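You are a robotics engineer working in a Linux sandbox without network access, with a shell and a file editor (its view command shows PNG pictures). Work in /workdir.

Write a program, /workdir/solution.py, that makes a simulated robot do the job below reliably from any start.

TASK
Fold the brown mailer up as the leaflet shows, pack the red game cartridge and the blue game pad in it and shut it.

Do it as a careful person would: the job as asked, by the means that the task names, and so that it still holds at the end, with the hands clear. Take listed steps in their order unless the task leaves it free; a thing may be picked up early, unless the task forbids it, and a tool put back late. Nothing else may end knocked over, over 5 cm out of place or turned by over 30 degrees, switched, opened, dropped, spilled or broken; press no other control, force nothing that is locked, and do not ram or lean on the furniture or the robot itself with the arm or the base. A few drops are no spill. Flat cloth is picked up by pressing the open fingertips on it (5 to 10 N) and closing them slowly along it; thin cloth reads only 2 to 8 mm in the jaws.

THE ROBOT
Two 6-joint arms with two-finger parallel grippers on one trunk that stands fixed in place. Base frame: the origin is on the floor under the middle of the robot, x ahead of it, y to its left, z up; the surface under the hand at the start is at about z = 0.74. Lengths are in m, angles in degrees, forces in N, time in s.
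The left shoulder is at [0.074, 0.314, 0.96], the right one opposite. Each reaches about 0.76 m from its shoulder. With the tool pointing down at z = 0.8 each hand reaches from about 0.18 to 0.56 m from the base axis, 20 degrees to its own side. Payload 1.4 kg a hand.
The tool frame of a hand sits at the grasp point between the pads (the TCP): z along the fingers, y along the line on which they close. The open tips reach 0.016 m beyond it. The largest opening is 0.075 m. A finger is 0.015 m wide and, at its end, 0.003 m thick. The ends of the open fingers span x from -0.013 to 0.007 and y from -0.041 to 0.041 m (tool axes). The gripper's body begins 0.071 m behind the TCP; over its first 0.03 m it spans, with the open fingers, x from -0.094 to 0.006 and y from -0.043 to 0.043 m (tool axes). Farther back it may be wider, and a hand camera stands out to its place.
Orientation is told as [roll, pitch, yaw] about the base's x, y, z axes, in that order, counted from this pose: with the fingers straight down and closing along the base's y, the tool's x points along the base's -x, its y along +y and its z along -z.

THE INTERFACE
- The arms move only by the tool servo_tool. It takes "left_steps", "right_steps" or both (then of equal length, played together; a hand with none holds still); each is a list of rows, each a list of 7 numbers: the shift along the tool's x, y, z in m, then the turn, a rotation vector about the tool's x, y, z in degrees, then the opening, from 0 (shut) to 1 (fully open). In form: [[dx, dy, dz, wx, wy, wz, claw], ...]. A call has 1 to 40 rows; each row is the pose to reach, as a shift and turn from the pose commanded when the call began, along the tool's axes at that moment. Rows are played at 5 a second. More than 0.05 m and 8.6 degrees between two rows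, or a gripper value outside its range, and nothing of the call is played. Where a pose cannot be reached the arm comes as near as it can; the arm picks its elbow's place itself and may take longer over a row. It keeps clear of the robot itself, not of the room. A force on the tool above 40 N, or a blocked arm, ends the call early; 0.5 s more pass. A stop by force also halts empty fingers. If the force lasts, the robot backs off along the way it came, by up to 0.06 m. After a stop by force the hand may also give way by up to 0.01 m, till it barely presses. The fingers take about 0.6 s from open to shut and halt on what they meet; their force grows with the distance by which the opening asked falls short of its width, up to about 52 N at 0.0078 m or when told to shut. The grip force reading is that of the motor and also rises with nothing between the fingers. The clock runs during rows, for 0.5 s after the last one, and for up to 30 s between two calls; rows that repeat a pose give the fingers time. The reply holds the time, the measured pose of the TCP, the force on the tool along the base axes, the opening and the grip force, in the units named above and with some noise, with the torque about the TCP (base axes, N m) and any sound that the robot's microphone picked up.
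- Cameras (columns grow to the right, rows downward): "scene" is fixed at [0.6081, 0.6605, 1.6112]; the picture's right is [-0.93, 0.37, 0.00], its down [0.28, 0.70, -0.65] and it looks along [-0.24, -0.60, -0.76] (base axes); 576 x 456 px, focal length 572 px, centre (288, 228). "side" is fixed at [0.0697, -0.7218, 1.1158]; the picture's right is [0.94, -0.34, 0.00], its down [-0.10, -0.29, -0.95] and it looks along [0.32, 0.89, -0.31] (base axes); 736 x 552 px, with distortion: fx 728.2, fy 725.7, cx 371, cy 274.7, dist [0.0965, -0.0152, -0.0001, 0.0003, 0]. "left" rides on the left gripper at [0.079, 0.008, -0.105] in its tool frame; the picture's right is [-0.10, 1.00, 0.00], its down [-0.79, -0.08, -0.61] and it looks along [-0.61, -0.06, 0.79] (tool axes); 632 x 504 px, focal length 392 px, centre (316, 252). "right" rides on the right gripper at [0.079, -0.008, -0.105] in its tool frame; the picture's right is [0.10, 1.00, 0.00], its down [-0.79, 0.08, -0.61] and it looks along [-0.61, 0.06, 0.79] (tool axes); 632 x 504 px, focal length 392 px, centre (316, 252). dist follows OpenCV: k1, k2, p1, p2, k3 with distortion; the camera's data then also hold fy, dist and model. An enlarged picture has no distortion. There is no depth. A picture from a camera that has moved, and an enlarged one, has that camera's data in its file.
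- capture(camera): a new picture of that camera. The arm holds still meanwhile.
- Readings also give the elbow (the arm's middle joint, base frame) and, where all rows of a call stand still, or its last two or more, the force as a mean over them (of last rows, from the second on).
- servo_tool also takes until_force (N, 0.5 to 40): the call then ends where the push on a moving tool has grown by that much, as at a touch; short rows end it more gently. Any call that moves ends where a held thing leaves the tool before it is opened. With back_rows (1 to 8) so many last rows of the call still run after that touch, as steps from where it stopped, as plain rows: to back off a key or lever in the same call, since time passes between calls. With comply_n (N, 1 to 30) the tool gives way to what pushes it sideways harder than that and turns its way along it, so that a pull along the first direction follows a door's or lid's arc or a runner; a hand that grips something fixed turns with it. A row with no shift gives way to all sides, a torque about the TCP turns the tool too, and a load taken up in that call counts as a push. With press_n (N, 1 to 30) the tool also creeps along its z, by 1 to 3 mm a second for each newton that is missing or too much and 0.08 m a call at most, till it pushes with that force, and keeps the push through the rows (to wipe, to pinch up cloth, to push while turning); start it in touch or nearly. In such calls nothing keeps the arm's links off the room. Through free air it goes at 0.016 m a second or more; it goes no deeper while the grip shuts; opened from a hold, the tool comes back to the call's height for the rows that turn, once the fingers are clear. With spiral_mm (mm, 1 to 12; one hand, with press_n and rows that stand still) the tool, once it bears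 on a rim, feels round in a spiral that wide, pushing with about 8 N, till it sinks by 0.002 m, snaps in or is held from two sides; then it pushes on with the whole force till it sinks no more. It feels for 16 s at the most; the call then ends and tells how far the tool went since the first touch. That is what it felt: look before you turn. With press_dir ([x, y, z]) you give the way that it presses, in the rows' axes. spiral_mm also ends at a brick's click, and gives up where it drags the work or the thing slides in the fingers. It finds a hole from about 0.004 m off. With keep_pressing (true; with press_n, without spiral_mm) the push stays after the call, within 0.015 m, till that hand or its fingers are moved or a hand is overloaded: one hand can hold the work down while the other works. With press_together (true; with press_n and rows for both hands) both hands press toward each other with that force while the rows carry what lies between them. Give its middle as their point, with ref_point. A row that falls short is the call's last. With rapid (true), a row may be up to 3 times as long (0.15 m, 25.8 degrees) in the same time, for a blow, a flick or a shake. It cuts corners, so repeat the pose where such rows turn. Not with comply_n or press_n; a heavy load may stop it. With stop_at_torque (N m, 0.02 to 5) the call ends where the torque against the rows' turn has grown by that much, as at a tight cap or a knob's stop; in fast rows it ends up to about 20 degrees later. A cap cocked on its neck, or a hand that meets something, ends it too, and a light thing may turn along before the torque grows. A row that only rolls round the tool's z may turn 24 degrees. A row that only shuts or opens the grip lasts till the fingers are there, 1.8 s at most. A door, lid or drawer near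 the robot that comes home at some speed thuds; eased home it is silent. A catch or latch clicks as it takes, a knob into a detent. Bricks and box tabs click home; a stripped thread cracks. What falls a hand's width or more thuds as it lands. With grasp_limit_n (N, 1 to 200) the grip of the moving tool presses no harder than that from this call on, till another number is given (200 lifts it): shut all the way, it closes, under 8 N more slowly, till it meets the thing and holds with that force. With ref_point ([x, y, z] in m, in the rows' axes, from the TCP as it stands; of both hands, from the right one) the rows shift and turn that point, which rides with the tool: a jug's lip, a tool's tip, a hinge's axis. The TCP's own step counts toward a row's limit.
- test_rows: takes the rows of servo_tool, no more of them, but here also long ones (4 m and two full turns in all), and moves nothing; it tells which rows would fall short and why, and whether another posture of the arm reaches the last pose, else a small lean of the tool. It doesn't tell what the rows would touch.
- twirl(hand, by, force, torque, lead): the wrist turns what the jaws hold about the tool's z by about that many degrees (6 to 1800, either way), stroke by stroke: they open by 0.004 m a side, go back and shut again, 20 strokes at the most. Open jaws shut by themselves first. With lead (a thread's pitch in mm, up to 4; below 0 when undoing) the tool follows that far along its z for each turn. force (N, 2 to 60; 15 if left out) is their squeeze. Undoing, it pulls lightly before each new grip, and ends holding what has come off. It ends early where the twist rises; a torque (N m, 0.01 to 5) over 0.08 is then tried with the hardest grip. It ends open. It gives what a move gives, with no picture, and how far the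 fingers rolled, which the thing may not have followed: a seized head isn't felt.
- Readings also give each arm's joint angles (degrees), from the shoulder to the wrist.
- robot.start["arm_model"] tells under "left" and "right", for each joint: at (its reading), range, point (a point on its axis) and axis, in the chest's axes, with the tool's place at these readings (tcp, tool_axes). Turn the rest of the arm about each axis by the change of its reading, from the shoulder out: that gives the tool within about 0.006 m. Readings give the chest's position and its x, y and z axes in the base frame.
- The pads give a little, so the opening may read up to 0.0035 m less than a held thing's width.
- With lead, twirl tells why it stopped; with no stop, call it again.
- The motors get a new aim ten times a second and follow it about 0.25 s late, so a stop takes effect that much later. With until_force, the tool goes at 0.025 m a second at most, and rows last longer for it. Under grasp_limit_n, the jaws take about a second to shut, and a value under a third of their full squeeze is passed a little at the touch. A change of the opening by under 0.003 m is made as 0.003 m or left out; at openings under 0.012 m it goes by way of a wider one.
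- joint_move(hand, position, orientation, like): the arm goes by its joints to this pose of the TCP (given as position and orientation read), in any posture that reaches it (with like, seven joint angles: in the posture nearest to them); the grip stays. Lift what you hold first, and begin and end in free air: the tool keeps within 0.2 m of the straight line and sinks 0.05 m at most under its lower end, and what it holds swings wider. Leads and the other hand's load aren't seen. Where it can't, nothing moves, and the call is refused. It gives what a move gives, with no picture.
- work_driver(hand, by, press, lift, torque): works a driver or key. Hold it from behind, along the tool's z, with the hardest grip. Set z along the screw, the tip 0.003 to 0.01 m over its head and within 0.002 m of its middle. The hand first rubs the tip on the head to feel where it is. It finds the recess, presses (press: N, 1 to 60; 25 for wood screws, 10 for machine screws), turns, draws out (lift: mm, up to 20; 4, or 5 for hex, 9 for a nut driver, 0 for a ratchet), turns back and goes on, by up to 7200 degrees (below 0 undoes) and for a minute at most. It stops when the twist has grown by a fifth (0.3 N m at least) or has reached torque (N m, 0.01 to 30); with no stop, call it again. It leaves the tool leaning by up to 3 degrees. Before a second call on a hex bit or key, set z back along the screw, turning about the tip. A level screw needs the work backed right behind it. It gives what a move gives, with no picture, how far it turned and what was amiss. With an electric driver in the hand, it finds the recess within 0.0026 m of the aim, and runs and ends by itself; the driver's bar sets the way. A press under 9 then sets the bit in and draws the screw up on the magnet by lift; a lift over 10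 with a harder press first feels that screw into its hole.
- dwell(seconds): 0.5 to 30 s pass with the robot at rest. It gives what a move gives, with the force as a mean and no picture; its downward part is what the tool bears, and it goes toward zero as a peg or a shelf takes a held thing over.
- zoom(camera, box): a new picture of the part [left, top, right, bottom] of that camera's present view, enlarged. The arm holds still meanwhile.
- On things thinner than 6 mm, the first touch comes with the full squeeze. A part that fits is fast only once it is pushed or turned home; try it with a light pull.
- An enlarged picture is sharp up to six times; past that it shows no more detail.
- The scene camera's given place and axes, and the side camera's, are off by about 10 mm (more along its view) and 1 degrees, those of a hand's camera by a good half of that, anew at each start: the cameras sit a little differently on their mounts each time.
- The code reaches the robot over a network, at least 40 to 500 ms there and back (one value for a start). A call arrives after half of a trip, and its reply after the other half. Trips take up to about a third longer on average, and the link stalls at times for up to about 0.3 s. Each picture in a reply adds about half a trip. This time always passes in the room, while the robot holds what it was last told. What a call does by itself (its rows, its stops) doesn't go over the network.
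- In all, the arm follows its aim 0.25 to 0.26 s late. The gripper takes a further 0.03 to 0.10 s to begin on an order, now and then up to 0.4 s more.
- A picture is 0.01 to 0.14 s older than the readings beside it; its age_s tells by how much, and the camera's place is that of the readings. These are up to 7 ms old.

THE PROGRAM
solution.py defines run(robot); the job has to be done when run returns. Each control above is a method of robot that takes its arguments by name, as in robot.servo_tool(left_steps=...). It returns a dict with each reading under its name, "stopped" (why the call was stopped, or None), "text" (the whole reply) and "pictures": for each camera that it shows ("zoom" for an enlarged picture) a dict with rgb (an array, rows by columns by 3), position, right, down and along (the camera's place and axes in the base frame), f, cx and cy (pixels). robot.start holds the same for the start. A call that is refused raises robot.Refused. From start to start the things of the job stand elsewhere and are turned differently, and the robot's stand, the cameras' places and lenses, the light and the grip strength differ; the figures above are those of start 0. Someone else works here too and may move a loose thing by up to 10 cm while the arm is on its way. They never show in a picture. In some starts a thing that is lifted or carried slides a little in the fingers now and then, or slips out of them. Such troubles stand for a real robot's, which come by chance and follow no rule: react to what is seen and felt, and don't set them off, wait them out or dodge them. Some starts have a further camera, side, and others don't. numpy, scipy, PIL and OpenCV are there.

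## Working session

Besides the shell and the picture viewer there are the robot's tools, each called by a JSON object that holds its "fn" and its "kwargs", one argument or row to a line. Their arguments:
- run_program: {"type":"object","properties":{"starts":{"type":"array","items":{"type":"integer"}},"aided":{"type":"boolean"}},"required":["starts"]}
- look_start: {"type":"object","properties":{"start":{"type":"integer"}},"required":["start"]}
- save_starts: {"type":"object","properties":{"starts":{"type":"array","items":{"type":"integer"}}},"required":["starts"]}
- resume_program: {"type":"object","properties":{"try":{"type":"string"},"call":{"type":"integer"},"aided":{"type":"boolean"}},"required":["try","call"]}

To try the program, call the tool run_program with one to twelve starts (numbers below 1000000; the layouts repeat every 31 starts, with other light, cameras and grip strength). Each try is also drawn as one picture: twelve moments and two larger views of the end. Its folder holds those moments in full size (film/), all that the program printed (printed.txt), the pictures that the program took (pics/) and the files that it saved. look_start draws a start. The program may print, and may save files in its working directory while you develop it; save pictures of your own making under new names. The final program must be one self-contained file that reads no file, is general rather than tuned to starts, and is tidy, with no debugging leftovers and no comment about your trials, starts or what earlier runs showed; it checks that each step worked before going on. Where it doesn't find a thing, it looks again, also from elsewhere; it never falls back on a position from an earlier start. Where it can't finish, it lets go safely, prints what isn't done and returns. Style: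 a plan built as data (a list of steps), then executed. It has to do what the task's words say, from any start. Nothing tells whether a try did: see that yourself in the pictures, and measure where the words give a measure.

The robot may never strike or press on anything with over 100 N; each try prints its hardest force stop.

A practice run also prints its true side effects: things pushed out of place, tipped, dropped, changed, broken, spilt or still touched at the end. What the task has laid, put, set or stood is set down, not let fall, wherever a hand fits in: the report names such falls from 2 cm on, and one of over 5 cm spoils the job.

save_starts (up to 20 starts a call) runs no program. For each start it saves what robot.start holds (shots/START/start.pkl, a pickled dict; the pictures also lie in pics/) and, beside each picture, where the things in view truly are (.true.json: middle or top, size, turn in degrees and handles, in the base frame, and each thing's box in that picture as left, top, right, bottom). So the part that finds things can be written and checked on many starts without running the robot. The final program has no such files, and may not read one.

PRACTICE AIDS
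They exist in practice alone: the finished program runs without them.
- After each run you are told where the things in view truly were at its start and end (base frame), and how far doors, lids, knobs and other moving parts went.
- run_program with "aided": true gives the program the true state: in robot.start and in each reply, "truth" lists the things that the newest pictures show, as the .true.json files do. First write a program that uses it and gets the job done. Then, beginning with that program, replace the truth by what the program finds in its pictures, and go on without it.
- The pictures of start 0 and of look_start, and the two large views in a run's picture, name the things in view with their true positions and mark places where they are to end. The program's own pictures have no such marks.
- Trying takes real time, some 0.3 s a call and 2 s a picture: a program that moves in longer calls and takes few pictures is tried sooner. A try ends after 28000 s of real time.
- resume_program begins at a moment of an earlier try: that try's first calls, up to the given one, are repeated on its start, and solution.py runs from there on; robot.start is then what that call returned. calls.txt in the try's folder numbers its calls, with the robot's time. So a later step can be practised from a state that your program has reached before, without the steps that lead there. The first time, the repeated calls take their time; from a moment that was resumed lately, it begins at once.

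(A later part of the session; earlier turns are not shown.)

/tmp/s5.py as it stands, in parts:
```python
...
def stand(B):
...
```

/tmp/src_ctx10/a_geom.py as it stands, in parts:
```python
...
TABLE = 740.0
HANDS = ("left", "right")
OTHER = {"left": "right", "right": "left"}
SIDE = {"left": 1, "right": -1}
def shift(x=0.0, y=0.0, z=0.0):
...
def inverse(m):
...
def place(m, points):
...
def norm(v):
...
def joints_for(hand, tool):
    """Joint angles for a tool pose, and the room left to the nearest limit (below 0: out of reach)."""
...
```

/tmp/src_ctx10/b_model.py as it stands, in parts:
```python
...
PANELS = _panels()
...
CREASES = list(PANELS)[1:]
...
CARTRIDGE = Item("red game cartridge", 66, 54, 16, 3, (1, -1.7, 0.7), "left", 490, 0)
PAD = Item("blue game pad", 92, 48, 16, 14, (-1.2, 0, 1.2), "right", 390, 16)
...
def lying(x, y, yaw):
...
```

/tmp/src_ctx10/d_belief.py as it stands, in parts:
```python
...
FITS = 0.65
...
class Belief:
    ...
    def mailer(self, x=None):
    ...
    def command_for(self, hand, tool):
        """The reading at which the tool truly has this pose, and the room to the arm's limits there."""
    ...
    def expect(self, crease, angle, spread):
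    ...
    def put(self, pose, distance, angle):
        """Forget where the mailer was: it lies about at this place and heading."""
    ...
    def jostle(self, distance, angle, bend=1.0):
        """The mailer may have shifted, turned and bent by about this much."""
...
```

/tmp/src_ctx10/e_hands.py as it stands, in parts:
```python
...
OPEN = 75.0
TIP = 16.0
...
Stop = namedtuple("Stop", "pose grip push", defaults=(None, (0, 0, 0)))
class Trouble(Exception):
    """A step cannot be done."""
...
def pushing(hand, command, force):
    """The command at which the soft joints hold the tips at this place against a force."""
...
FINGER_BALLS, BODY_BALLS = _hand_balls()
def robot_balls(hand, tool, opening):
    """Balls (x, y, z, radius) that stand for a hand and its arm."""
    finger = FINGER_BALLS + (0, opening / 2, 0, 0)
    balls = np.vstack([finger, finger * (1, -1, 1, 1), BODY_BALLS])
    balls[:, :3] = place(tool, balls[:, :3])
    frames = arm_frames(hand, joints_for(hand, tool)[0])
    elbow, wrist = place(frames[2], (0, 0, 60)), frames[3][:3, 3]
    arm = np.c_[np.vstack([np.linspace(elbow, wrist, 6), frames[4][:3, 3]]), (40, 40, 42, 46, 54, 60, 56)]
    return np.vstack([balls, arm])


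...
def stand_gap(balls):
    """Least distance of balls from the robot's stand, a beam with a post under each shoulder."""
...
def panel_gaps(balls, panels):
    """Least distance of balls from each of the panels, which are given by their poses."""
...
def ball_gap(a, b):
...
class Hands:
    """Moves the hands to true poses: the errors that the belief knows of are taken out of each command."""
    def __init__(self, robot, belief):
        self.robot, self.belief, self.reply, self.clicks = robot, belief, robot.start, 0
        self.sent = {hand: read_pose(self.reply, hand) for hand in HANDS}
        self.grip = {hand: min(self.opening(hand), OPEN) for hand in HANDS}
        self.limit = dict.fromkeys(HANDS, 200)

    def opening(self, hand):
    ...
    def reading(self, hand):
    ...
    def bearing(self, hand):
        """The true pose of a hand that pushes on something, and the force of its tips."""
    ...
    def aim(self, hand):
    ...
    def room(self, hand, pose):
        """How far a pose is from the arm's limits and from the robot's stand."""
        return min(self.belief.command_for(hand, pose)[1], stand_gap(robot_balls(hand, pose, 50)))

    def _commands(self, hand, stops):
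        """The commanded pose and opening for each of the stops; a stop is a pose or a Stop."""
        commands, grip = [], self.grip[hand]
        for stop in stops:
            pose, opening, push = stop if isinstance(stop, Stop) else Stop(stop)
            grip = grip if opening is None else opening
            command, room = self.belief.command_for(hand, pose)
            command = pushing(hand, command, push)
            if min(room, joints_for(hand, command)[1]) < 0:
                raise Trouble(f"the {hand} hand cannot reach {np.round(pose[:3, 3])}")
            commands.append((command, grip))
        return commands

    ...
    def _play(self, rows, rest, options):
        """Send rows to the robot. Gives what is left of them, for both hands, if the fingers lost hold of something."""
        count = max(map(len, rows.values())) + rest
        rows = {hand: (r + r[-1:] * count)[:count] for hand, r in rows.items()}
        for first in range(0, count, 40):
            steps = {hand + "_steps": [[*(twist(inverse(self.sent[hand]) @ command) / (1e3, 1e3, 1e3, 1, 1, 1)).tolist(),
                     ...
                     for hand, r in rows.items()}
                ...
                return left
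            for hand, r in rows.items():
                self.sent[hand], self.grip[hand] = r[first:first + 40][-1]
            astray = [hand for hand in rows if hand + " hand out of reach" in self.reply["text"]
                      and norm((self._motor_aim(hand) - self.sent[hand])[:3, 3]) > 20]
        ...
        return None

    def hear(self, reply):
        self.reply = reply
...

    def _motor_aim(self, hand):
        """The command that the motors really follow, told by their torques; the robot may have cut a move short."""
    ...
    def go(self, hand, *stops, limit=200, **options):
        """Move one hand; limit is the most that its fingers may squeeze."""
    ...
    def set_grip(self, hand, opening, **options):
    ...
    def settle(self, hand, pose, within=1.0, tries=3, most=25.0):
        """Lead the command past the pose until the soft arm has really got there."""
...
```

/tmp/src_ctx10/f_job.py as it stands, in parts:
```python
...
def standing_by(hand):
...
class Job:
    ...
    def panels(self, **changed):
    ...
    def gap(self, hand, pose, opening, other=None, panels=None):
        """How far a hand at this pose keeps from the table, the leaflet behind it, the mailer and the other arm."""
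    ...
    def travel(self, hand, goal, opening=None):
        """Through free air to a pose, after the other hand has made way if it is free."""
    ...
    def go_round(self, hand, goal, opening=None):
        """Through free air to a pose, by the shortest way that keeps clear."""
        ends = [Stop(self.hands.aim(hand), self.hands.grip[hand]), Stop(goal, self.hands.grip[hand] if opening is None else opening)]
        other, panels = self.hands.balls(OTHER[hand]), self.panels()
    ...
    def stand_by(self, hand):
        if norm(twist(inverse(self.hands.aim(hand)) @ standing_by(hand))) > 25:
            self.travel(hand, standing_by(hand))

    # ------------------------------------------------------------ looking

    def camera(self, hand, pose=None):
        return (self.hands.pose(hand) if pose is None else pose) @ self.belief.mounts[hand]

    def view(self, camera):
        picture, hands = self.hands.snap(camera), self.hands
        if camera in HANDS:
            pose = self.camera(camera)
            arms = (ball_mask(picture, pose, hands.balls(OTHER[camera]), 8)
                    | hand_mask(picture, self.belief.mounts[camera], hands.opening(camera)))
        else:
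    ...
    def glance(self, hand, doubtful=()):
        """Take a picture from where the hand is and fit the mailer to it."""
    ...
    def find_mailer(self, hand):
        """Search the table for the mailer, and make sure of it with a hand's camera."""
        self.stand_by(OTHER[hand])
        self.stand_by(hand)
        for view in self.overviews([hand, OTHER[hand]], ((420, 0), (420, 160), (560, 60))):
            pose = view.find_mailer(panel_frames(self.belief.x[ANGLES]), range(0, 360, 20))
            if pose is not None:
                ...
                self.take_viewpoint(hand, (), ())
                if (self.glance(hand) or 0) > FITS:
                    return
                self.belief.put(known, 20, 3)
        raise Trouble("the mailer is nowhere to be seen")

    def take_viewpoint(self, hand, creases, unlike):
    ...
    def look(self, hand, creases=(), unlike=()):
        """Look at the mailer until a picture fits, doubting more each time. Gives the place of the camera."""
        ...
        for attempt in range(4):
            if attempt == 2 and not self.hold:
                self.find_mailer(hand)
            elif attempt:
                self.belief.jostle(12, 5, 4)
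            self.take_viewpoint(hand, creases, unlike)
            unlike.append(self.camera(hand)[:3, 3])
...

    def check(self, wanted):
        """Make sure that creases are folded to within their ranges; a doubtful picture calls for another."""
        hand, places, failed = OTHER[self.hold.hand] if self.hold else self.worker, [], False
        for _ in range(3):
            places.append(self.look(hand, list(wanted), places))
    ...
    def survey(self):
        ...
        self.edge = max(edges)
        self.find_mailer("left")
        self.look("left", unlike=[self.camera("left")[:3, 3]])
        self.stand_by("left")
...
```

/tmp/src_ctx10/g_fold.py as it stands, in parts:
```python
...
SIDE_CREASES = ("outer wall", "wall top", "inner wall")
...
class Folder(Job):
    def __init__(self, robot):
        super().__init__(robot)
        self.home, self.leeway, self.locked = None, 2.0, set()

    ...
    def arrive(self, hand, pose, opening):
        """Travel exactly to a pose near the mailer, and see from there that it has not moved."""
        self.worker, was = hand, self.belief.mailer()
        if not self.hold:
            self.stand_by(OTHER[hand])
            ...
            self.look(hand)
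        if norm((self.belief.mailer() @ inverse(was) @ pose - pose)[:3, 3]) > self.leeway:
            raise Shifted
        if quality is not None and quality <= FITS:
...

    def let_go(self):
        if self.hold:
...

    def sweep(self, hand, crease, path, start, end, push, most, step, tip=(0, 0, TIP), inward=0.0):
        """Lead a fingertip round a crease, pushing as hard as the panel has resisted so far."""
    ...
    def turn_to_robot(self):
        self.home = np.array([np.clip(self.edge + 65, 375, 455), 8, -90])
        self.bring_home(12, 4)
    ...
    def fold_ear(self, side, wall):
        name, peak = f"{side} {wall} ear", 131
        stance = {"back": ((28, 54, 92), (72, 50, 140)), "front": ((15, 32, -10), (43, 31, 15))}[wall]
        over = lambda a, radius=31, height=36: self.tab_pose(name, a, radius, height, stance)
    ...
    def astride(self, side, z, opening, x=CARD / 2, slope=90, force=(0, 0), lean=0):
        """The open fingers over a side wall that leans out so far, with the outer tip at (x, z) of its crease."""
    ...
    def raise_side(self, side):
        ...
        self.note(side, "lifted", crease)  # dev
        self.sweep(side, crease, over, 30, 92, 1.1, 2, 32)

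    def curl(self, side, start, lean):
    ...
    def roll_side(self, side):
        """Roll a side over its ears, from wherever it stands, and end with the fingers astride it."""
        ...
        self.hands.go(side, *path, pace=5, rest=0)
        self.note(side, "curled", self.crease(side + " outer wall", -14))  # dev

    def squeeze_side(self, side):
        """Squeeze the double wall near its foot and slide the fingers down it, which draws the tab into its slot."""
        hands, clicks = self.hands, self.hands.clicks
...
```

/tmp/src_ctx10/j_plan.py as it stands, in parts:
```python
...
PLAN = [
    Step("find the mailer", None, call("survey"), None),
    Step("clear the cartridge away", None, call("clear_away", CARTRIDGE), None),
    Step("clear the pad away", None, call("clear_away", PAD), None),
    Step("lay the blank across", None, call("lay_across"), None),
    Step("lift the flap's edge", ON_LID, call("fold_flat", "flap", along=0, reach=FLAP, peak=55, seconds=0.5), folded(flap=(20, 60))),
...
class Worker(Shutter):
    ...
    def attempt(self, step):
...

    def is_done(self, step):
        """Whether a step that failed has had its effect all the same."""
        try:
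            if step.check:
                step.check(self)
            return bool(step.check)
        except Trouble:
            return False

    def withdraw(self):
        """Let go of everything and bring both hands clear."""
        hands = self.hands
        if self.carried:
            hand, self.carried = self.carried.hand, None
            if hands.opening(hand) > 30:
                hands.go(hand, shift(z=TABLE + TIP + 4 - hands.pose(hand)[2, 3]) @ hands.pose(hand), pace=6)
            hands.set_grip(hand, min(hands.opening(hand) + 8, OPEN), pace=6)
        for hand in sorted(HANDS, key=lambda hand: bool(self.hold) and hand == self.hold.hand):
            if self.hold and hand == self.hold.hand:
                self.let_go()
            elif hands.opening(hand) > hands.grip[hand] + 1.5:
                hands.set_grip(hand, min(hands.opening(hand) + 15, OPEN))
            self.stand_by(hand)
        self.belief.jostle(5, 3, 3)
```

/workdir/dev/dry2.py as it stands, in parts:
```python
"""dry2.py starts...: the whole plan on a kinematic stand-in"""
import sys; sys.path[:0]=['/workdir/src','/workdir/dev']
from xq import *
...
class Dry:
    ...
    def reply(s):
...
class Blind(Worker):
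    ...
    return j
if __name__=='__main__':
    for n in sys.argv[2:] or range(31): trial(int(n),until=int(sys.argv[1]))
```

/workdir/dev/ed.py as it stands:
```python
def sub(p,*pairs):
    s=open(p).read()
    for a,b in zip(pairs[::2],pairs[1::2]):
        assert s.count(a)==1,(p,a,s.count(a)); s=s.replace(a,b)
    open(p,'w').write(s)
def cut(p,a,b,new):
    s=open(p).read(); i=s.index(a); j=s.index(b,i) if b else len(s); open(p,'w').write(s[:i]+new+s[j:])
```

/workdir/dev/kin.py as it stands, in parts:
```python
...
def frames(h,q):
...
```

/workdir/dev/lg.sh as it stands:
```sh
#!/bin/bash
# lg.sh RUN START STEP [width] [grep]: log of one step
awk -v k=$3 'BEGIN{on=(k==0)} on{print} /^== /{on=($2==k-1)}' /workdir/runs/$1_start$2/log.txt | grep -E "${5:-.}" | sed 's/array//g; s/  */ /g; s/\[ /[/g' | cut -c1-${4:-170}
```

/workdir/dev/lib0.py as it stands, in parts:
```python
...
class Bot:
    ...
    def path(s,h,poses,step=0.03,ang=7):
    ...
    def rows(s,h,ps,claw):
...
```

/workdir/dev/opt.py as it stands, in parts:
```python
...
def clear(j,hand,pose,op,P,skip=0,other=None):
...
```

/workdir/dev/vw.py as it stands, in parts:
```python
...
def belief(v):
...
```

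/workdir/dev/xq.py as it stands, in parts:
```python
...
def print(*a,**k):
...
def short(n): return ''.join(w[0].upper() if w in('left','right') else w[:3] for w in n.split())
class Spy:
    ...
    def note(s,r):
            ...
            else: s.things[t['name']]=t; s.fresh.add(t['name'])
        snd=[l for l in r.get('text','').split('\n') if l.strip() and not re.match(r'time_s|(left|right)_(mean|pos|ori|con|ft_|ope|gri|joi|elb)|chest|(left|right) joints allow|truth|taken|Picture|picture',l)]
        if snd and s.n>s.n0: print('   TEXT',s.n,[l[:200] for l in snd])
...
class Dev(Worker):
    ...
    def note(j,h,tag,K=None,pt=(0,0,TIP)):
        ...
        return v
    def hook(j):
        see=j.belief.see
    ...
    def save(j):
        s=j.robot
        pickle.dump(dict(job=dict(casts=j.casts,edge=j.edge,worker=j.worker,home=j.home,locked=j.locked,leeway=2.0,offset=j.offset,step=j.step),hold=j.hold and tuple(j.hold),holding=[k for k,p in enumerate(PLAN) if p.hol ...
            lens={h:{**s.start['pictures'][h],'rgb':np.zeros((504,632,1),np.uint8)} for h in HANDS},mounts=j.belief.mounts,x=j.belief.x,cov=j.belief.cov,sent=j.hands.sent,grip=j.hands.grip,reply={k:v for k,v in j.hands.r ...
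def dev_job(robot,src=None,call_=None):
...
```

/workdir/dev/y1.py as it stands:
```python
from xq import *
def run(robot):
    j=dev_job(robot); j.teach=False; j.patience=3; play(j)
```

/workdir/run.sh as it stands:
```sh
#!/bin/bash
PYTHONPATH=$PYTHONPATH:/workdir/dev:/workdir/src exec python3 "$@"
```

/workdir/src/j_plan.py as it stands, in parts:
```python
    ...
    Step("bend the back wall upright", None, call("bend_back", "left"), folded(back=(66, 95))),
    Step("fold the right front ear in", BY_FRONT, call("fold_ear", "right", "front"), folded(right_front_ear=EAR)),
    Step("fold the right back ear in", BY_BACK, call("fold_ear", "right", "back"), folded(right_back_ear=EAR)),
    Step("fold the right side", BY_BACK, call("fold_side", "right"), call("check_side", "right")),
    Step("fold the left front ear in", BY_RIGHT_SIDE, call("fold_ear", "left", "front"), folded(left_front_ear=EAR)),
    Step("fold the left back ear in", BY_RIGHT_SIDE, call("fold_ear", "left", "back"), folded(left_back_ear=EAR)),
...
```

```bash
cd /workdir; cat > /tmp/e1.py <<'EOF'
import sys; sys.path.insert(0,'/workdir/dev')
from ed import *
E='/workdir/src/e_hands.py'; F='/workdir/src/f_job.py'; G='/workdir/src/g_fold.py'; J='/workdir/src/j_plan.py'
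sub(E,'''    arm = np.c_[np.vstack([np.linspace(elbow, wrist, 6), frames[4][:3, 3]]), (40, 40, 42, 46, 54, 60, 56)]
''','''    arm = np.c_[np.vstack([np.linspace(elbow, wrist, 6), place(frames[4], [(0, 0, 0), (0, 0, 45)])]), (40, 40, 42, 46, 54, 60, 56, 32)]
''',
'''        self.limit = dict.fromkeys(HANDS, 200)
''','''        self.limit, self.adrift = dict.fromkeys(HANDS, 200), set()
''',
'''        """How far a pose is from the arm's limits and from the robot's stand."""
        return min(self.belief.command_for(hand, pose)[1], stand_gap(robot_balls(hand, pose, 50)))
''','''        """How far a pose is from the arm's limits, and the hand from the robot's stand and its body from the table."""
        balls = robot_balls(hand, pose, 50)
        body = balls[2 * len(FINGER_BALLS):]
        return min(self.belief.command_for(hand, pose)[1], stand_gap(balls), (body[:, 2] - body[:, 3]).min() - TABLE)
''',
'''            command = pushing(hand, command, push)
            if min(room, joints_for(hand, command)[1]) < 0:
                raise Trouble(f"the {hand} hand cannot reach {np.round(pose[:3, 3])}")
            commands.append((command, grip))
''','''            if room < 0:
                raise Trouble(f"the {hand} hand cannot reach {np.round(pose[:3, 3])}")
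            pushes = (pushing(hand, command, np.multiply(push, part)) for part in (1, 0.85, 0.7, 0.5, 0.25) if any(push))
            allowed = (aim for aim in pushes if joints_for(hand, aim)[1] > 0 and stand_gap(robot_balls(hand, aim, grip)) > -4)
            commands.append((next(allowed, command), grip))
''')
cut(E,'''            for hand, r in rows.items():
                self.sent[hand], self.grip[hand] = r[first:first + 40][-1]
''','    def hear(','''            short = re.search(r"(left|right) hand out of reach.*?row (\\d+)", self.reply["text"])
            for hand, r in rows.items():
                self.sent[hand], self.grip[hand] = r[first:first + (int(short[2]) if short else 40)][-1]
            if short:
                self.adrift.add(short[1])
                if any(norm((r[-1][0] - self.sent[hand])[:3, 3]) > 25 for hand, r in rows.items()):
                    raise Trouble(f"the {short[1]} arm was in its own way")
                break
        return None

    def anchor(self, hand):
        """In free air, make sure of the commanded pose again after the robot has cut a move short."""
        if hand in self.adrift:
            self.adrift.remove(hand)
            self.sent[hand] = self.reading(hand)
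            self.hear(self.robot.joint_move(hand=hand, position=self.reply[hand + "_position"],
                                            orientation=self.reply[hand + "_orientation"], like=self.reply[hand + "_joint angles"]))

''')
cut(E,'    def _motor_aim(','    def go(','')
sub(F,'''        ends = [Stop(self.hands.aim(hand), self.hands.grip[hand]), Stop(goal''','''        self.hands.anchor(hand)
        ends = [Stop(self.hands.aim(hand), self.hands.grip[hand]), Stop(goal''',
'''            self.travel(hand, standing_by(hand))

''','''            self.travel(hand, standing_by(hand))

    def let_go(self):
        """End the hold on the mailer, if there is one."""
        if self.hold:
            hand, pose, _, pinch = self.hold
            self.hold = None
            self.hands.go(hand, pose, pace=25, rest=0)
            if pinch:
                self.hands.set_grip(hand, 30)
            self.hands.go(hand, pose @ shift(z=-45), pace=20, rest=0)

''',
'''        """Search the table for the mailer, and make sure of it with a hand's camera."""
        self.stand_by(OTHER[hand])
        self.stand_by(hand)
''','''        """Search the table for the mailer, and make sure of it with a hand's camera."""
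        self.stand_by(hand)
        self.let_go()
        self.stand_by(OTHER[hand])
''',
'''                if (self.glance(hand) or 0) > FITS:
                    return
                self.belief.put(known, 20, 3)
        raise Trouble("the mailer is nowhere to be seen")
''','''                if (self.glance(hand) or 0) > FITS:
                    return True
                self.belief.put(known, 20, 3)
        return False
''',
'''            if attempt == 2 and not self.hold:
                self.find_mailer(hand)
            elif attempt:
                self.belief.jostle(12, 5, 4)
''','''            if attempt == 2:
                self.find_mailer(hand)
            elif attempt:
                self.belief.jostle(12, 5, 4)
''',
'''        self.find_mailer("left")
''','''        if not self.find_mailer("left"):
            raise Trouble("the mailer is nowhere to be seen")
''',
'''        hand, places, failed = OTHER[self.hold.hand] if self.hold else self.worker, [], False
''','''        hand, places, failed = self.free_hand(), [], False
''',
'''    def check(self, wanted):''','''    def free_hand(self):
        return OTHER[self.hold.hand] if self.hold else self.worker

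    def check(self, wanted):''')
cut(G,'    def let_go(self):','    def sweep(','')
sub(G,'''self.home, self.leeway, self.locked = None, 2.0, set()''','''self.home, self.leeway, self.clicks_before = None, 2.0, {}''',
'''        self.worker, was = hand, self.belief.mailer()
''','''        self.worker, was, hold = hand, self.belief.mailer(), self.hold
''',
'''        if norm((self.belief.mailer() @ inverse(was) @ pose - pose)[:3, 3]) > self.leeway:
''','''        if self.hold is not hold or norm((self.belief.mailer() @ inverse(was) @ pose - pose)[:3, 3]) > self.leeway:
''',
'np.clip(self.edge + 65, 375, 455)','np.clip(self.edge + 65, 395, 455)',
'"front": ((15, 32, -10), (43, 31, 15))','"front": ((5, 32, -10), (15, 36, 15))',
'''        self.sweep(side, crease, over, 30, 92, 1.1, 2, 32)
''','''        self.belief.expect(side + " outer wall", 45, 20)
        self.sweep(side, crease, over, 30, 92, 1.1, 2, 32)
''',
'''        self.note(side, "curled", self.crease(side + " outer wall", -14))  # dev
''','''        self.note(side, "curled", self.crease(side + " outer wall", -14))  # dev
        for crease, angle in zip((*SIDE_CREASES, "front ear", "back ear"), (90, 75, 105, 90, 90)):
            self.belief.expect(f"{side} {crease}", angle, 3 if angle == 90 else 10)
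''')
cut(G,'    def squeeze_side(',None,'''    def locked(self, side):
        """Whether the tab of a side has been heard to click."""
        return self.hands.clicks > self.clicks_before.setdefault(side, self.hands.clicks)

    def squeeze_side(self, side):
        """Squeeze the double wall lightly near its foot and slide the fingers down it, which draws the tab into its slot."""
        hands, squeeze = self.hands, 7.7
        shut = lambda z, force: self.astride(side, z, 9.5, force=(0, -force))._replace(grip=squeeze)
        hands.go(side, self.astride(side, 20, 27))
        hands.settle(side, self.astride(side, 20, 27).pose, 1.5)
        for turn in range(4):
            hands.go(side, self.astride(side, 20, 14), pace=3, rest=1)
            for z, force in ((20, 0), (16, 11), (16, 18)):
                if not self.locked(side):
                    if turn == 2: hands.go(side, shut(z, force)._replace(grip=0), pace=5, rest=4, limit=7)  # dev
                    if turn != 2:  # dev
                     hands.go(side, shut(z, force), pace=5, rest=3)
                    self.note(side, f"slide {turn} {squeeze:.1f} {force} z{hands.bearing(side)[0][2, 3] - TABLE - TIP:.0f} g{hands.reply[side + '_gripper_force']}")  # dev
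            hands.go(side, shut(14, 0))
            if self.locked(side):
                break
            squeeze += np.clip((hands.reply[side + "_gripper_force"] - 10) / 7, -1, 1)
        hands.go(side, self.astride(side, 14, 16, 3.5), self.astride(side, 14, 22, 6), pace=2, rest=0)
        hands.go(side, self.astride(side, 80, 22, 6), rest=0)
        self.note(side, "up")  # dev

    def press_top(self, side):
        """Push the top of a double wall down till its tab is home."""
        top = lambda z, force=0: self.astride(side, z, 0, -4.5, force=(0, -force))
        self.hands.go(side, top(80), top(66))
        self.hands.settle(side, top(66).pose, 1.5)
        self.hands.go(side, top(61, 4), top(61, 13), rest=4)
        self.note(side, "pressed")  # dev
        self.hands.go(side, top(61), top(90), pace=20)

    def fold_side(self, side):
        """Raise a side, roll it over the ears and lock its tab."""
        if not self.locked(side):
            self.roll_side(side)
            self.squeeze_side(side)
        self.press_top(side)
        if self.locked(side):
            for crease in SIDE_CREASES:
                self.belief.expect(f"{side} {crease}", 90, 3)

    def check_side(self, side):
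        """Make sure that a side stands and that its tab was heard to click."""
        outer, *rolled = (f"{side} {crease}" for crease in SIDE_CREASES)
        try:
            self.check({outer: (78, 102)})
        except Trouble:
            self.look(self.free_hand(), [outer, *rolled])
            raise
        if not self.locked(side):
            raise Trouble(f"the {side} tab did not click")
''')
cut(J,'    def is_done(',None,'''    def is_done(self, step):
        """Whether a step that failed has had its effect all the same."""
        try:
            (step.check or call("look", self.worker))(self)
            return bool(step.check)
        except Trouble:
            return False

    def withdraw(self):
        """Let go of everything and bring both hands clear."""
        hands = self.hands
        if self.carried:
            hand, self.carried = self.carried.hand, None
            if hands.opening(hand) > 30:
                hands.go(hand, shift(z=TABLE + TIP + 4 - hands.pose(hand)[2, 3]) @ hands.pose(hand), pace=6)
        for hand in sorted(HANDS, key=lambda hand: bool(self.hold) and hand == self.hold.hand):
            if self.hold and hand == self.hold.hand:
                self.let_go()
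            self.back_off(hand)
            self.stand_by(hand)
        self.belief.jostle(5, 3, 3)

    def back_off(self, hand):
        """Stop pushing, let go of what is between the fingers, and draw them away from the mailer."""
        hands, pose = self.hands, self.hands.pose(hand)
        if self.gap(hand, pose, hands.opening(hand)) < 10:
            hands.go(hand, pose)
            if hands.opening(hand) > hands.grip[hand] + 1:
                hands.set_grip(hand, min(hands.opening(hand) + 14, OPEN), pace=6)
            ways = [way for far in (60, 30) for way in (pose @ shift(z=-far), shift(z=far) @ pose) if hands.room(hand, way) > 1]
            hands.go(hand, *ways[:1] or [pose])
''')
EOF
python3 /tmp/e1.py; sed -i 's/locked=j.locked/clicks_before=j.clicks_before/; s/j.hands.sent,j.hands.grip=ck\[.sent.\],ck\[.grip.\];/&  j.hands.clicks=ck.get("clicks",0);/; s/sent=j.hands.sent,/sent=j.hands.sent,clicks=j.hands.clicks,/; s/|truth|taken|/|truth|stops so far|taken|/' dev/xq.py; grep -c "stops so far" dev/xq.py; time ./run.sh dev/dry2.py 4 2>&1 | cut -c1-210
```

```text
1
0 [307.  98. -77.] t=111 pics=15 cpu=5 ['red(10, -5, 0)', 'blu(10, -5, 0)'] {'red': array([460., 380.]), 'blu': array([ 440., -340.])}
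1 [400.  13. -31.] t=95 pics=14 cpu=4 ['blu(10, -5, 0)'] {'blu': array([ 400., -340.])}
2 [ 486. -116.  -89.] t=146 pics=17 cpu=6 ['red(10, -5, 0)', 'blu(10, -5, 0)'] {'red': array([460., 340.]), 'blu': array([ 360., -380.])}
3 [354. 161.  25.] t=102 pics=14 cpu=3 ['blu(10, -5, 0)'] {'blu': array([ 380., -340.])}
4 [467.  50. 113.] t=100 pics=14 cpu=3 ['blu(10, -5, 0)'] {'blu': array([ 510., -340.])}
5 [ 294.  -28. -103.] t=102 pics=15 cpu=3 ['red(10, -5, 0)', 'blu(10, -5, 0)'] {'red': array([400., 340.]), 'blu': array([ 460., -340.])}
6 [ 382. -158.  -97.] t=108 pics=15 cpu=3 ['red(10, -5, 0)', 'blu(10, -5, 0)'] {'red': array([460., 340.]), 'blu': array([ 460., -380.])}
7 [480. -96.  96.] t=123 pics=16 cpu=4 ['blu(10, -5, 0)'] {'blu': array([ 400., -380.])}
8 [ 386. -126.  -73.] t=110 pics=15 cpu=3 ['red(10, -5, 0)', 'blu(10, -5, 0)'] {'red': array([460., 340.]), 'blu': array([ 360., -380.])}
9 [ 484.   60. -160.] t=116 pics=15 cpu=3 ['red(10, -5, 0)', 'blu(10, -5, 0)'] {'red': array([360., 340.]), 'blu': array([ 460., -340.])}
10 [ 366.   61. -113.] t=98 pics=14 cpu=3 ['blu(10, -5, 0)'] {'blu': array([ 460., -340.])}
11 [517. -23. 129.] t=121 pics=15 cpu=3 ['red(30, -8, 90)', 'blu(50, -28, 0)'] {'red': array([540., 340.]), 'blu': array([ 540., -360.])}
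12 [408. -32. -56.] t=113 pics=15 cpu=3 ['red(10, -5, 0)', 'blu(10, -5, 0)'] {'red': array([460., 340.]), 'blu': array([ 380., -340.])}
13 [485.  96. -84.] t=115 pics=15 cpu=4 ['red(10, -5, 0)', 'blu(10, -5, 0)'] {'red': array([460., 400.]), 'blu': array([ 420., -340.])}
14 [462. -84.  61.] t=118 pics=15 cpu=5 ['red(10, -5, 0)', 'blu(30, -8, 0)'] {'red': array([460., 340.]), 'blu': array([ 460., -360.])}
15 [458.  41. -47.] t=114 pics=15 cpu=5 ['red(10, -5, 0)', 'blu(10, -5, 0)'] {'red': array([360., 360.]), 'blu': array([ 360., -340.])}
16 [404. 109. 165.] t=94 pics=14 cpu=4 ['blu(10, -5, 0)'] {'blu': array([ 360., -360.])}
17 [480. 122. 126.] t=108 pics=14 cpu=3 ['blu(10, -5, 0)'] {'blu': array([ 530., -340.])}
18 [394.   1. -91.] t=100 pics=14 cpu=3 ['blu(10, -5, 0)'] {'blu': array([ 460., -340.])}
19 [ 414. -121.   15.] t=94 pics=14 cpu=5 ['red(10, -5, 0)'] {'red': array([460., 340.])}
20 [368.  44.  68.] t=100 pics=14 cpu=4 ['red(10, -5, 0)'] {'red': array([460., 340.])}
21 [489. -10. 168.] t=111 pics=15 cpu=6 ['red(10, -5, 0)', 'blu(10, -5, 0)'] {'red': array([360., 340.]), 'blu': array([ 460., -360.])}
22 [398.  50. -93.] t=93 pics=14 cpu=4 ['blu(10, -5, 0)'] {'blu': array([ 460., -340.])}
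23 [ 445.   -7. -127.] t=112 pics=15 cpu=4 ['red(10, -5, 0)', 'blu(10, -5, 0)'] {'red': array([420., 340.]), 'blu': array([ 360., -360.])}
24 [494. -56. 158.] t=96 pics=14 cpu=4 ['red(10, -5, 0)'] {'red': array([490., 340.])}
25 [378. -53. -82.] t=98 pics=14 cpu=6 ['red(10, -5, 0)'] {'red': array([460., 340.])}
26 [ 461.  108. -109.] t=99 pics=14 cpu=3 ['blu(20, -5, 0)'] {'blu': array([ 460., -340.])}
27 [ 454.   10. -149.] t=116 pics=15 cpu=4 ['red(10, -5, 0)', 'blu(10, -5, 0)'] {'red': array([415., 340.]), 'blu': array([ 515., -340.])}
28 [ 452. -108. -103.] t=116 pics=15 cpu=4 ['red(10, -5, 0)', 'blu(10, -5, 0)'] {'red': array([460., 340.]), 'blu': array([ 360., -380.])}
29 [303. -84. -71.] t=108 pics=15 cpu=5 ['red(10, -5, 0)', 'blu(10, -5, 0)'] {'red': array([360., 360.]), 'blu': array([ 440., -360.])}
30 [418. -69. 102.] t=100 pics=14 cpu=4 ['red(10, -5, 0)'] {'red': array([460., 340.])}
real	2m8.188s
user	2m7.490s
sys	0m1.290s
```

```bash
cd /workdir; cat > dev/w5.py <<'EOF'
"""per step, dry: least gaps hand-hand, arm-panel, body-table, and how much push is kept"""
from dry2 import *
def gaps(n,first,last,pose,home=None):
    j=Blind(Dry(n)); j.pics=0; j.log=[]; j.moved={}; j.edge=165; j.leeway=99; j.belief.x[:3]=pose
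    j.I={i:lying(420,350*SIDE[i.hand],0) for i in (CARTRIDGE,PAD)}; j.bring_home=lambda *a:None
    R=j.hands.robot; R.cmd={h:standing_by(h) for h in HANDS}; j.hands.reply=R.reply(); j.hands.sent=dict(R.cmd)
    if first>8:
        for c,a in (('front',90),('back',44 if first==9 else 73),('flap',31),('left front ear',-20),('right front ear',-20)): j.belief.expect(c,a,1)
    cm=j.hands._commands; rec=[]; nf=2*len(FINGER_BALLS); nb=len(BODY_BALLS)+8
    def spy(hand,stops):
        out=cm(hand,stops); fn=[f.name for f in traceback.extract_stack() if 'src' in f.filename and 'e_hands' not in f.filename][-1]
        o=robot_balls(OTHER[hand],j.hold.pose if j.hold and j.hold.hand!=hand else j.hands.pose(OTHER[hand]),20)
        for s,(c,g) in zip(stops,out):
            s=s if isinstance(s,Stop) else Stop(s); b=robot_balls(hand,s.pose,g); pg=panel_gaps(b[-8:],j.panels())
            full=pushing(hand,j.belief.command_for(hand,s.pose)[0],s.push); c0=j.belief.command_for(hand,s.pose)[0]
            rec.append((fn,ball_gap(b[nf:],o[nf:]),pg.min(),(b[nf:,2]-b[nf:,3]).min()-TABLE,j.belief.command_for(hand,s.pose)[1],100*(norm((c-c0)[:3,3])+.01)/(norm((full-c0)[:3,3])+.01)))
        return out
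    j.hands._commands=spy; out=[]
    for k in range(first,last+1):
        rec.clear()
        try: j.attempt(PLAN[k])
        except Trouble as e: out.append(f'{k}:X {e}'); j.hold=None; R.cmd={h:standing_by(h) for h in HANDS}; j.hands.reply=R.reply(); j.hands.sent=dict(R.cmd); continue
        for i,(name,lim) in enumerate((('hh',25),('ap',15),('bt',12),('room',4),('push',99)),1):
            w=min(rec,key=lambda r:r[i])
            if w[i]<lim: out.append(f'{k}:{name}{w[i]:.0f}@{w[0]}')
    print(pose,*out)
if __name__=='__main__':
    for p in ((365,5,-3),(395,-2,184),(410,4,0)): gaps(0,4,7,p)
    for p in ((385,2,-86),(395,8,-90),(405,8,-86),(418,8,-88)): gaps(0,9,21,p)
EOF
time ./run.sh dev/w5.py
```

```text
(365, 5, -3) 4:hh14@fold_flat 5:hh1@fold_flat
(395, -2, 184) 4:hh12@fold_flat 5:hh-1@fold_flat
(410, 4, 0) 4:hh12@fold_flat 5:hh-1@fold_flat
(385, 2, -86) 15:push70@press_top 16:ap-5@set_down 17:ap1@set_down
(395, 8, -90) 16:ap-8@set_down 17:ap3@set_down
(405, 8, -86) 16:ap-6@set_down 17:ap1@set_down
(418, 8, -88) 16:ap-8@set_down 17:ap1@set_down
real	2m15.186s
user	2m13.929s
sys	0m0.494s
```

```bash
cd /workdir; cat > dev/w9.py <<'EOF'
from dry2 import *
j=Blind(Dry(2)); j.edge=165; j.pics=0; j.log=[]; j.moved={}; j.leeway=99; j.belief.x[:3]=(365,5,0); j.bring_home=lambda *a:None
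j.I={i:lying(420,350*SIDE[i.hand],0) for i in (CARTRIDGE,PAD)}
R=j.hands.robot; R.cmd={h:standing_by(h) for h in HANDS}; j.hands.reply=R.reply(); j.hands.sent=dict(R.cmd)
nf=2*len(FINGER_BALLS); cm=j.hands._commands; rec=[]
names=[f'finger{k}' for k in range(nf)]+[f'body{tuple(int(v) for v in b[:3])}' for b in BODY_BALLS]+['arm0','arm1','arm2','arm3','arm4','j4','j5','motor']
def spy(hand,stops):
    if j.hold and j.hold.hand!=hand:
        o=robot_balls(j.hold.hand,j.hold.pose,50)
        for s in stops:
            s=s if isinstance(s,Stop) else Stop(s); b=robot_balls(hand,s.pose,30); D=norm(b[:,None,:3]-o[None,:,:3])-b[:,None,3]-o[None,:,3]; i,k=np.unravel_index(D.argmin(),D.shape)
            rec.append((round(D.min()),names[i],b[i].round(),names[k],o[k].round(),place(s.pose,(0,0,16)).round()))
    elif j.carried:
        for s in stops:
            s=s if isinstance(s,Stop) else Stop(s); b=robot_balls(hand,s.pose,50); G=np.array([panel_gaps(b[k:k+1],j.panels()) for k in range(nf,len(b))]); i,k=np.unravel_index(G.argmin(),G.shape)
            rec.append((round(G.min()),names[nf+i],b[nf+i].round(),list(PANELS)[k]))
    return cm(hand,stops)
j.hands._commands=spy
for k in (4,5):
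    rec.clear(); j.attempt(PLAN[k]); print(k,*sorted(rec,key=lambda r:r[0])[:12:3],sep='\n  ')
j.belief.x[:3]=(395,8,-90)
for c in CREASES: j.belief.expect(c,{'flap':28,'lid':1,'back':88}.get(c,0 if 'wing' in c else 90),1)
for k in (16,17):
    rec.clear(); j.attempt(PLAN[k]); print(k,*sorted(rec,key=lambda r:r[0])[:3],sep='\n  ')
EOF
./run.sh dev/w9.py; for s in 31 33 40; do dev/lg.sh 055 $s 5 110 "sweep|TEXT" | tail -4; done; grep -h "^== 1[67]" runs/055_start{35,40,44,47,58}/log.txt | grep -o "fla [0-9]*\|lid -*[0-9]*\|bac [0-9]*" | tr '\n' ' '
```

```text
4
  (40, 'body(-6, -31, -74)', array([371., 212., 874.,  13.]), 'body(85, 0, -120)', array([335., 157., 905.,  20.]), array([365., 214., 779.]))
  (46, 'body(-6, -31, -74)', array([371., 218., 868.,  13.]), 'body(85, 0, -120)', array([335., 157., 905.,  20.]), array([365., 234., 775.]))
  (56, 'body(-6, -31, -74)', array([371., 236., 887.,  13.]), 'body(85, 0, -120)', array([335., 157., 905.,  20.]), array([365., 238., 792.]))
  (61, 'j5', array([409., 271., 923.,  56.]), 'body(85, 0, -120)', array([335., 157., 905.,  20.]), array([365., 242., 743.]))
5
  (33, 'body(-6, 31, -74)', array([336., -43., 887.,  13.]), 'body(85, 0, -120)', array([324.,  19., 906.,  20.]), array([330., -24., 793.]))
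  (33, 'body(-6, 31, -74)', array([336., -42., 884.,  13.]), 'body(85, 0, -120)', array([324.,  19., 906.,  20.]), array([330., -16., 792.]))
  (33, 'body(-6, 31, -74)', array([336., -43., 887.,  13.]), 'body(85, 0, -120)', array([324.,  19., 906.,  20.]), array([330., -24., 793.]))
  (35, 'body(-6, 31, -74)', array([336., -45., 887.,  13.]), 'body(85, 0, -120)', array([324.,  19., 906.,  20.]), array([330., -33., 793.]))
16
  (-5, 'motor', array([396., -28., 945.,  32.]), 'flap')
  (-4, 'motor', array([397., -29., 949.,  32.]), 'flap')
  (4, 'motor', array([395., -29., 963.,  32.]), 'flap')
17
  (5, 'motor', array([392.,  45., 960.,  32.]), 'flap')
  (7, 'motor', array([392.,  46., 964.,  32.]), 'flap')
  (18, 'motor', array([390.,  46., 978.,  32.]), 'flap')
 #116 sweep 56 r47 b59 y1 Fr-3.7 Ft4.5 op30.4 | fro 63.8
 #117 sweep 81 r46 b86 y2 Fr0.7 Ft3.8 op30.4 | fro 88.5
 #118 sweep 108 r46 b108 y2 Fr-0.1 Ft4.3 op30.2 | fro 110.1
 #119 sweep 112 r47 b114 y2 Fr0.2 Ft3.8 op30.2 | fro 115.5
 #142 sweep 43 r54 b32 y3 Fr-4.9 Ft4.8 op29.5 | fro 35.7
 #143 sweep 54 r47 b55 y4 Fr-4.0 Ft5.2 op29.4 | fro 59.2
 #144 sweep 77 r46 b88 y4 Fr2.1 Ft3.3 op29.3 | fro 89.5
 #145 sweep 110 r46 b110 y4 Fr-0.3 Ft4.0 op29.1 | fro 111.5
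 #114 sweep 59 r45 b58 y1 Fr-3.1 Ft4.0 op29.2 | fro 62
 #115 sweep 80 r45 b80 y0 Fr-0.1 Ft4.1 op29.2 | fro 80.8
 #116 sweep 102 r45 b103 y-0 Fr-0.0 Ft4.0 op29.2 | fro 102.9
 #117 sweep 112 r46 b113 y-0 Fr0.2 Ft3.6 op29.0 | fro 113
fla 25 bac 89 fla 25 bac 89 fla 27 bac 89 fla 27 bac 89 bac 89 fla 25 bac 89 fla 25 fla 24 bac 89 fla 24 bac 89 bac 89 fla 26 bac 89 fla 26 
```

```bash
cd /workdir; python3 - <<'EOF'
import sys; sys.path.insert(0,'/workdir/dev')
from ed import *
sub('/workdir/dev/xq.py','''    def hook(j):''','''    def attempt(j,step):
        try: super().attempt(step)
        except Shifted: print('  shifted'); raise
    def hook(j):''')
EOF
python3 dev/mk.py xq.py y1.py
```

```text
2080 lines
```

{"fn": "run_program", "kwargs": {
  "starts": [63,65,67,68,70,72,74,76,77,80,81,82],
  "aided": true
}}

```text
start 63: the program ran to its end; ended at 1052 s after 503 calls; force stops 0; side effects: none; picture: runs/057_start63/film.png
truly, at the start (base frame, m): brown mailer middle [0.4, 0.013, 0.741], turned -31.0 degrees; red game cartridge middle [0.45, 0.408, 0.748], turned -113.0 degrees; brown mailer inside top [0.402, 0.016, 0.743], turned -31.0 degrees; blue game pad middle [0.408, -0.226, 0.748], turned 160.0 degrees; brown mailer left back ear middle [0.352, 0.13, 0.741], turned to 0.0 degrees (shut 90.0, open 0.0); brown mailer left wall top middle [0.275, 0.086, 0.741], turned to -0.0 degrees (shut 90.0, open 0.0); brown mailer left inner wall middle [0.248, 0.102, 0.741], turned to -0.0 degrees (shut 90.0, open 0.0); brown mailer left outer wall middle [0.303, 0.07, 0.741], turned to -0.0 degrees (shut 90.0, open 0.0); brown mailer left lid wing middle [0.398, 0.193, 0.741], turned to 0.0 degrees (shut 90.0, open 0.0); brown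 mailer left front ear middle [0.274, -0.002, 0.741], turned to -0.0 degrees (shut 90.0, open 0.0); brown mailer back wall middle [0.44, 0.08, 0.741], turned to -0.0 degrees (shut 90.0, open 0.0); brown mailer lid middle [0.478, 0.146, 0.741], turned to -0.0 degrees (shut 90.0, open 0.0); brown mailer front wall middle [0.36, -0.054, 0.741], turned to 0.0 degrees (shut 90.0, open 0.0); brown mailer tuck flap middle [0.515, 0.208, 0.741], turned to -0.0 degrees (shut 90.0, open 0.0); brown mailer right back ear middle [0.526, 0.027, 0.741], turned to 0.0 degrees (shut 90.0, open 0.0); brown mailer right lid wing middle [0.558, 0.098, 0.741], turned to 0.0 degrees (shut 90.0, open 0.0)
truly, at the end (base frame, m): brown mailer middle [0.383, 0.009, 0.741], turned -89.0 degrees; red game cartridge middle [0.397, 0.0, 0.751], turned -178.0 degrees; brown mailer inside top [0.387, 0.009, 0.743], turned -89.0 degrees; blue game pad middle [0.38, 0.009, 0.767], turned -179.0 degrees; brown mailer left wall top middle [0.382, 0.089, 0.799], turned to 92.5 degrees (shut 90.0, open 0.0); brown mailer right wall top middle [0.385, -0.071, 0.799], turned to 93.4 degrees (shut 90.0, open 0.0); brown mailer left front ear middle [0.353, 0.088, 0.769], turned to 89.4 degrees (shut 90.0, open 0.0); brown mailer left outer wall middle [0.382, 0.092, 0.771], turned to 89.5 degrees (shut 90.0, open 0.0); brown mailer right front ear middle [0.357, -0.072, 0.769], turned to 89.4 degrees (shut 90.0, open 0.0); brown mailer left inner wall middle [0.382, 0.085, 0.771], turned to 86.8 degrees (shut 90.0, open 0.0); brown mailer right outer wall middle [0.385, -0.075, 0.771], turned to 89.5 degrees (shut 90.0, open 0.0); brown mailer left lid wing middle [0.383, 0.078, 0.776], turned to 96.9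 degrees (shut 90.0, open 0.0); brown mailer right inner wall middle [0.385, -0.068, 0.771], turned to 85.9 degrees (shut 90.0, open 0.0); brown mailer left back ear middle [0.409, 0.089, 0.769], turned to 89.4 degrees (shut 90.0, open 0.0); brown mailer right lid wing middle [0.386, -0.062, 0.776], turned to 92.8 degrees (shut 90.0, open 0.0); brown mailer right back ear middle [0.412, -0.071, 0.769], turned to 89.4 degrees (shut 90.0, open 0.0)
truly, parts that move: brown mailer left back ear turns from 90 (shut) to 0 (open) degrees: 0 at the start, -10.6 to 137.9 on the way, 89.4 at the end; brown mailer left wall top turns from 90 (shut) to 0 (open) degrees: -0 at the start, -0 to 99.1 on the way, 92.5 at the end; brown mailer left inner wall turns from 90 (shut) to 0 (open) degrees: -0 at the start, -0 to 111.4 on the way, 86.8 at the end; brown mailer left outer wall turns from 90 (shut) to 0 (open) degrees: -0 at the start, -0 to 90.4 on the way, 89.5 at the end; brown mailer left lid wing turns from 90 (shut) to 0 (open) degrees: 0 at the start, -0.1 to 165.2 on the way, 96.9 at the end; brown mailer left front ear turns from 90 (shut) to 0 (open) degrees: -0 at the start, -46.3 to 150.6 on the way, 89.4 at the end; brown mailer back wall turns from 90 (shut) to 0 (open) degrees: -0 at the start, -0.1 to 129 on the way, 91.3 at the end; brown mailer lid turns from 90 (shut) to 0 (open) degrees: -0 at the start, -6.3 to 91.5 on the way, 91.5 at the end
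ok 22

start 65: the program ran to its end; ended at 1456 s after 687 calls; force stops 0; side effects: none; picture: runs/057_start65/film.png
truly, at the start (base frame, m): brown mailer middle [0.354, 0.16, 0.741], turned 25.0 degrees; red game cartridge middle [0.491, 0.365, 0.748], turned 108.0 degrees; brown mailer inside top [0.352, 0.164, 0.743], turned 25.0 degrees; blue game pad middle [0.388, -0.234, 0.748], turned -28.0 degrees; brown mailer left front ear middle [0.294, 0.049, 0.741], turned to -0.0 degrees (shut 90.0, open 0.0); brown mailer left inner wall middle [0.194, 0.086, 0.741], turned to -0.0 degrees (shut 90.0, open 0.0); brown mailer left wall top middle [0.223, 0.1, 0.741], turned to -0.0 degrees (shut 90.0, open 0.0); brown mailer left outer wall middle [0.252, 0.113, 0.741], turned to -0.0 degrees (shut 90.0, open 0.0); brown mailer front wall middle [0.387, 0.09, 0.741], turned to 0.0 degrees (shut 90.0, open 0.0); brown mailer left back ear middle [0.23, 0.187, 0.741], turned to 0.0 degrees (shut 90.0, open 0.0); brown mailer tuck flap middle [0.259, 0.367, 0.741], turned to -0.0 degrees (shut 90.0, open 0.0); brown mailer right front ear middle [0.478, 0.134, 0.741], turned to -0.0 degrees (shut 90.0, open 0.0); brown mailer back wall middle [0.321, 0.231, 0.741], turned to -0.0 degrees (shut 90.0, open 0.0); brown mailer lid middle [0.289, 0.301, 0.741], turned to -0.0 degrees (shut 90.0, open 0.0); brown mailer right lid wing middle [0.374, 0.34, 0.741], turned to 0.0 degrees (shut 90.0, open 0.0); brown mailer left lid wing middle [0.205, 0.262, 0.741], turned to 0.0 degrees (shut 90.0, open 0.0)
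truly, at the end (base frame, m): brown mailer middle [0.404, -0.001, 0.741], turned -100.0 degrees; red game cartridge middle [0.417, -0.008, 0.751], turned -9.0 degrees; brown mailer inside top [0.408, -0.002, 0.743], turned -100.0 degrees; blue game pad middle [0.409, 0.0, 0.767], turned -8.0 degrees; brown mailer left wall top middle [0.418, 0.078, 0.8], turned to 88.0 degrees (shut 90.0, open 0.0); brown mailer left front ear middle [0.39, 0.083, 0.769], turned to 89.4 degrees (shut 90.0, open 0.0); brown mailer right wall top middle [0.39, -0.08, 0.799], turned to 94.7 degrees (shut 90.0, open 0.0); brown mailer left outer wall middle [0.418, 0.081, 0.771], turned to 89.5 degrees (shut 90.0, open 0.0); brown mailer right outer wall middle [0.39, -0.083, 0.771], turned to 89.5 degrees (shut 90.0, open 0.0); brown mailer right front ear middle [0.363, -0.075, 0.769], turned to 89.4 degrees (shut 90.0, open 0.0); brown mailer left inner wall middle [0.417, 0.074, 0.772], turned to 91.3 degrees (shut 90.0, open 0.0); brown mailer right inner wall middle [0.391, -0.076, 0.771], turned to 84.6 degrees (shut 90.0, open 0.0); brown mailer left lid wing middle [0.417, 0.067, 0.776], turned to 96.4 degrees (shut 90.0, open 0.0); brown mailer right lid wing middle [0.393, -0.071, 0.776], turned to 94.2 degrees (shut 90.0, open 0.0); brown mailer right back ear middle [0.417, -0.084, 0.769], turned to 89.4 degrees (shut 90.0, open 0.0); brown mailer left back ear middle [0.444, 0.073, 0.769], turned to 89.4 degrees (shut 90.0, open 0.0)
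truly, parts that move: brown mailer left front ear turns from 90 (shut) to 0 (open) degrees: -0 at the start, -47.5 to 153.2 on the way, 89.4 at the end; brown mailer left inner wall turns from 90 (shut) to 0 (open) degrees: -0 at the start, -0 to 110.9 on the way, 91.3 at the end; brown mailer left wall top turns from 90 (shut) to 0 (open) degrees: -0 at the start, -0 to 99.2 on the way, 88 at the end; brown mailer left outer wall turns from 90 (shut) to 0 (open) degrees: -0 at the start, -0 to 90.4 on the way, 89.5 at the end; brown mailer front wall turns from 90 (shut) to 0 (open) degrees: 0 at the start, -0.1 to 153.4 on the way, 89.1 at the end; brown mailer left back ear turns from 90 (shut) to 0 (open) degrees: 0 at the start, -9.8 to 129.2 on the way, 89.4 at the end; brown mailer tuck flap turns from 90 (shut) to 0 (open) degrees: -0 at the start, -0 to 125.2 on the way, 88.1 at the end; brown mailer right front ear turns from 90 (shut) to 0 (open) degrees: -0 at the start, -47.5 to 150.5 on the way, 89.4 at the end
ok 22

start 67: the program ran to its end; ended at 1849 s after 904 calls; force stops 2, the hardest at 40 N; side effects: post box right dust is still touched; picture: runs/057_start67/film.png
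truly, at the start (base frame, m): brown mailer middle [0.294, -0.028, 0.741], turned -103.0 degrees; red game cartridge middle [0.41, 0.248, 0.748], turned -61.0 degrees; brown mailer inside top [0.298, -0.029, 0.743], turned -103.0 degrees; blue game pad middle [0.48, -0.279, 0.748], turned -91.0 degrees; brown mailer right inner wall middle [0.255, -0.2, 0.741], turned to -0.0 degrees (shut 90.0, open 0.0); folded yellow t-shirt middle [0.486, 0.725, 0.771], turned -89.0 degrees; brown mailer left inner wall middle [0.334, 0.144, 0.741], turned to -0.0 degrees (shut 90.0, open 0.0); folded yellow t-shirt middle [0.478, 0.717, 0.75], turned -91.0 degrees; purple motor driver middle [0.448, -0.86, 0.751], turned -81.0 degrees; brown mailer right wall top middle [0.262, -0.169, 0.741], turned to -0.0 degrees (shut 90.0, open 0.0); brown mailer left wall top middle [0.327, 0.113, 0.741], turned to -0.0 degrees (shut 90.0, open 0.0); brown mailer right back ear middle [0.347, -0.144, 0.741], turned to 0.0 degrees (shut 90.0, open 0.0); brown mailer right lid wing middle [0.424, -0.153, 0.741], turned to 0.0 degrees (shut 90.0, open 0.0); brown mailer right outer wall middle [0.269, -0.138, 0.741], turned to -0.0 degrees (shut 90.0, open 0.0); brown mailer left front ear middle [0.242, 0.088, 0.741], turned to -0.0 degrees (shut 90.0, open 0.0)
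truly, at the end (base frame, m): brown mailer middle [0.366, 0.146, 0.79], turned -95.0 degrees; red game cartridge middle [0.376, 0.126, 0.77], turned -21.0 degrees; brown mailer inside top [0.368, 0.146, 0.787], turned -95.0 degrees; blue game pad middle [0.4, 0.116, 0.767], turned 159.0 degrees; brown mailer right wall top middle [0.417, 0.061, 0.791], turned to 87.8 degrees (shut 90.0, open 0.0); brown mailer right lid wing middle [0.463, 0.047, 0.755], turned to 32.9 degrees (shut 90.0, open 0.0); brown mailer right inner wall middle [0.39, 0.067, 0.791], turned to 91.5 degrees (shut 90.0, open 0.0); brown mailer right back ear middle [0.387, 0.064, 0.763], turned to 89.4 degrees (shut 90.0, open 0.0); brown mailer right outer wall middle [0.388, 0.06, 0.791], turned to 89.5 degrees (shut 90.0, open 0.0); brown mailer lid middle [0.472, 0.136, 0.744], turned to 2.9 degrees (shut 90.0, open 0.0); brown mailer back wall middle [0.396, 0.143, 0.741], turned to 89.8 degrees (shut 90.0, open 0.0); brown mailer front wall middle [0.395, 0.143, 0.839], turned to 90.6 degrees (shut 90.0, open 0.0); brown mailer tuck flap middle [0.533, 0.131, 0.767], turned to 51.1 degrees (shut 90.0, open 0.0); brown mailer left lid wing middle [0.477, 0.205, 0.765], turned to 98.2 degrees (shut 90.0, open 0.0); brown mailer left wall top middle [0.432, 0.22, 0.791], turned to 86.5 degrees (shut 90.0, open 0.0); brown mailer left inner wall middle [0.404, 0.219, 0.791], turned to 92.8 degrees (shut 90.0, open 0.0)
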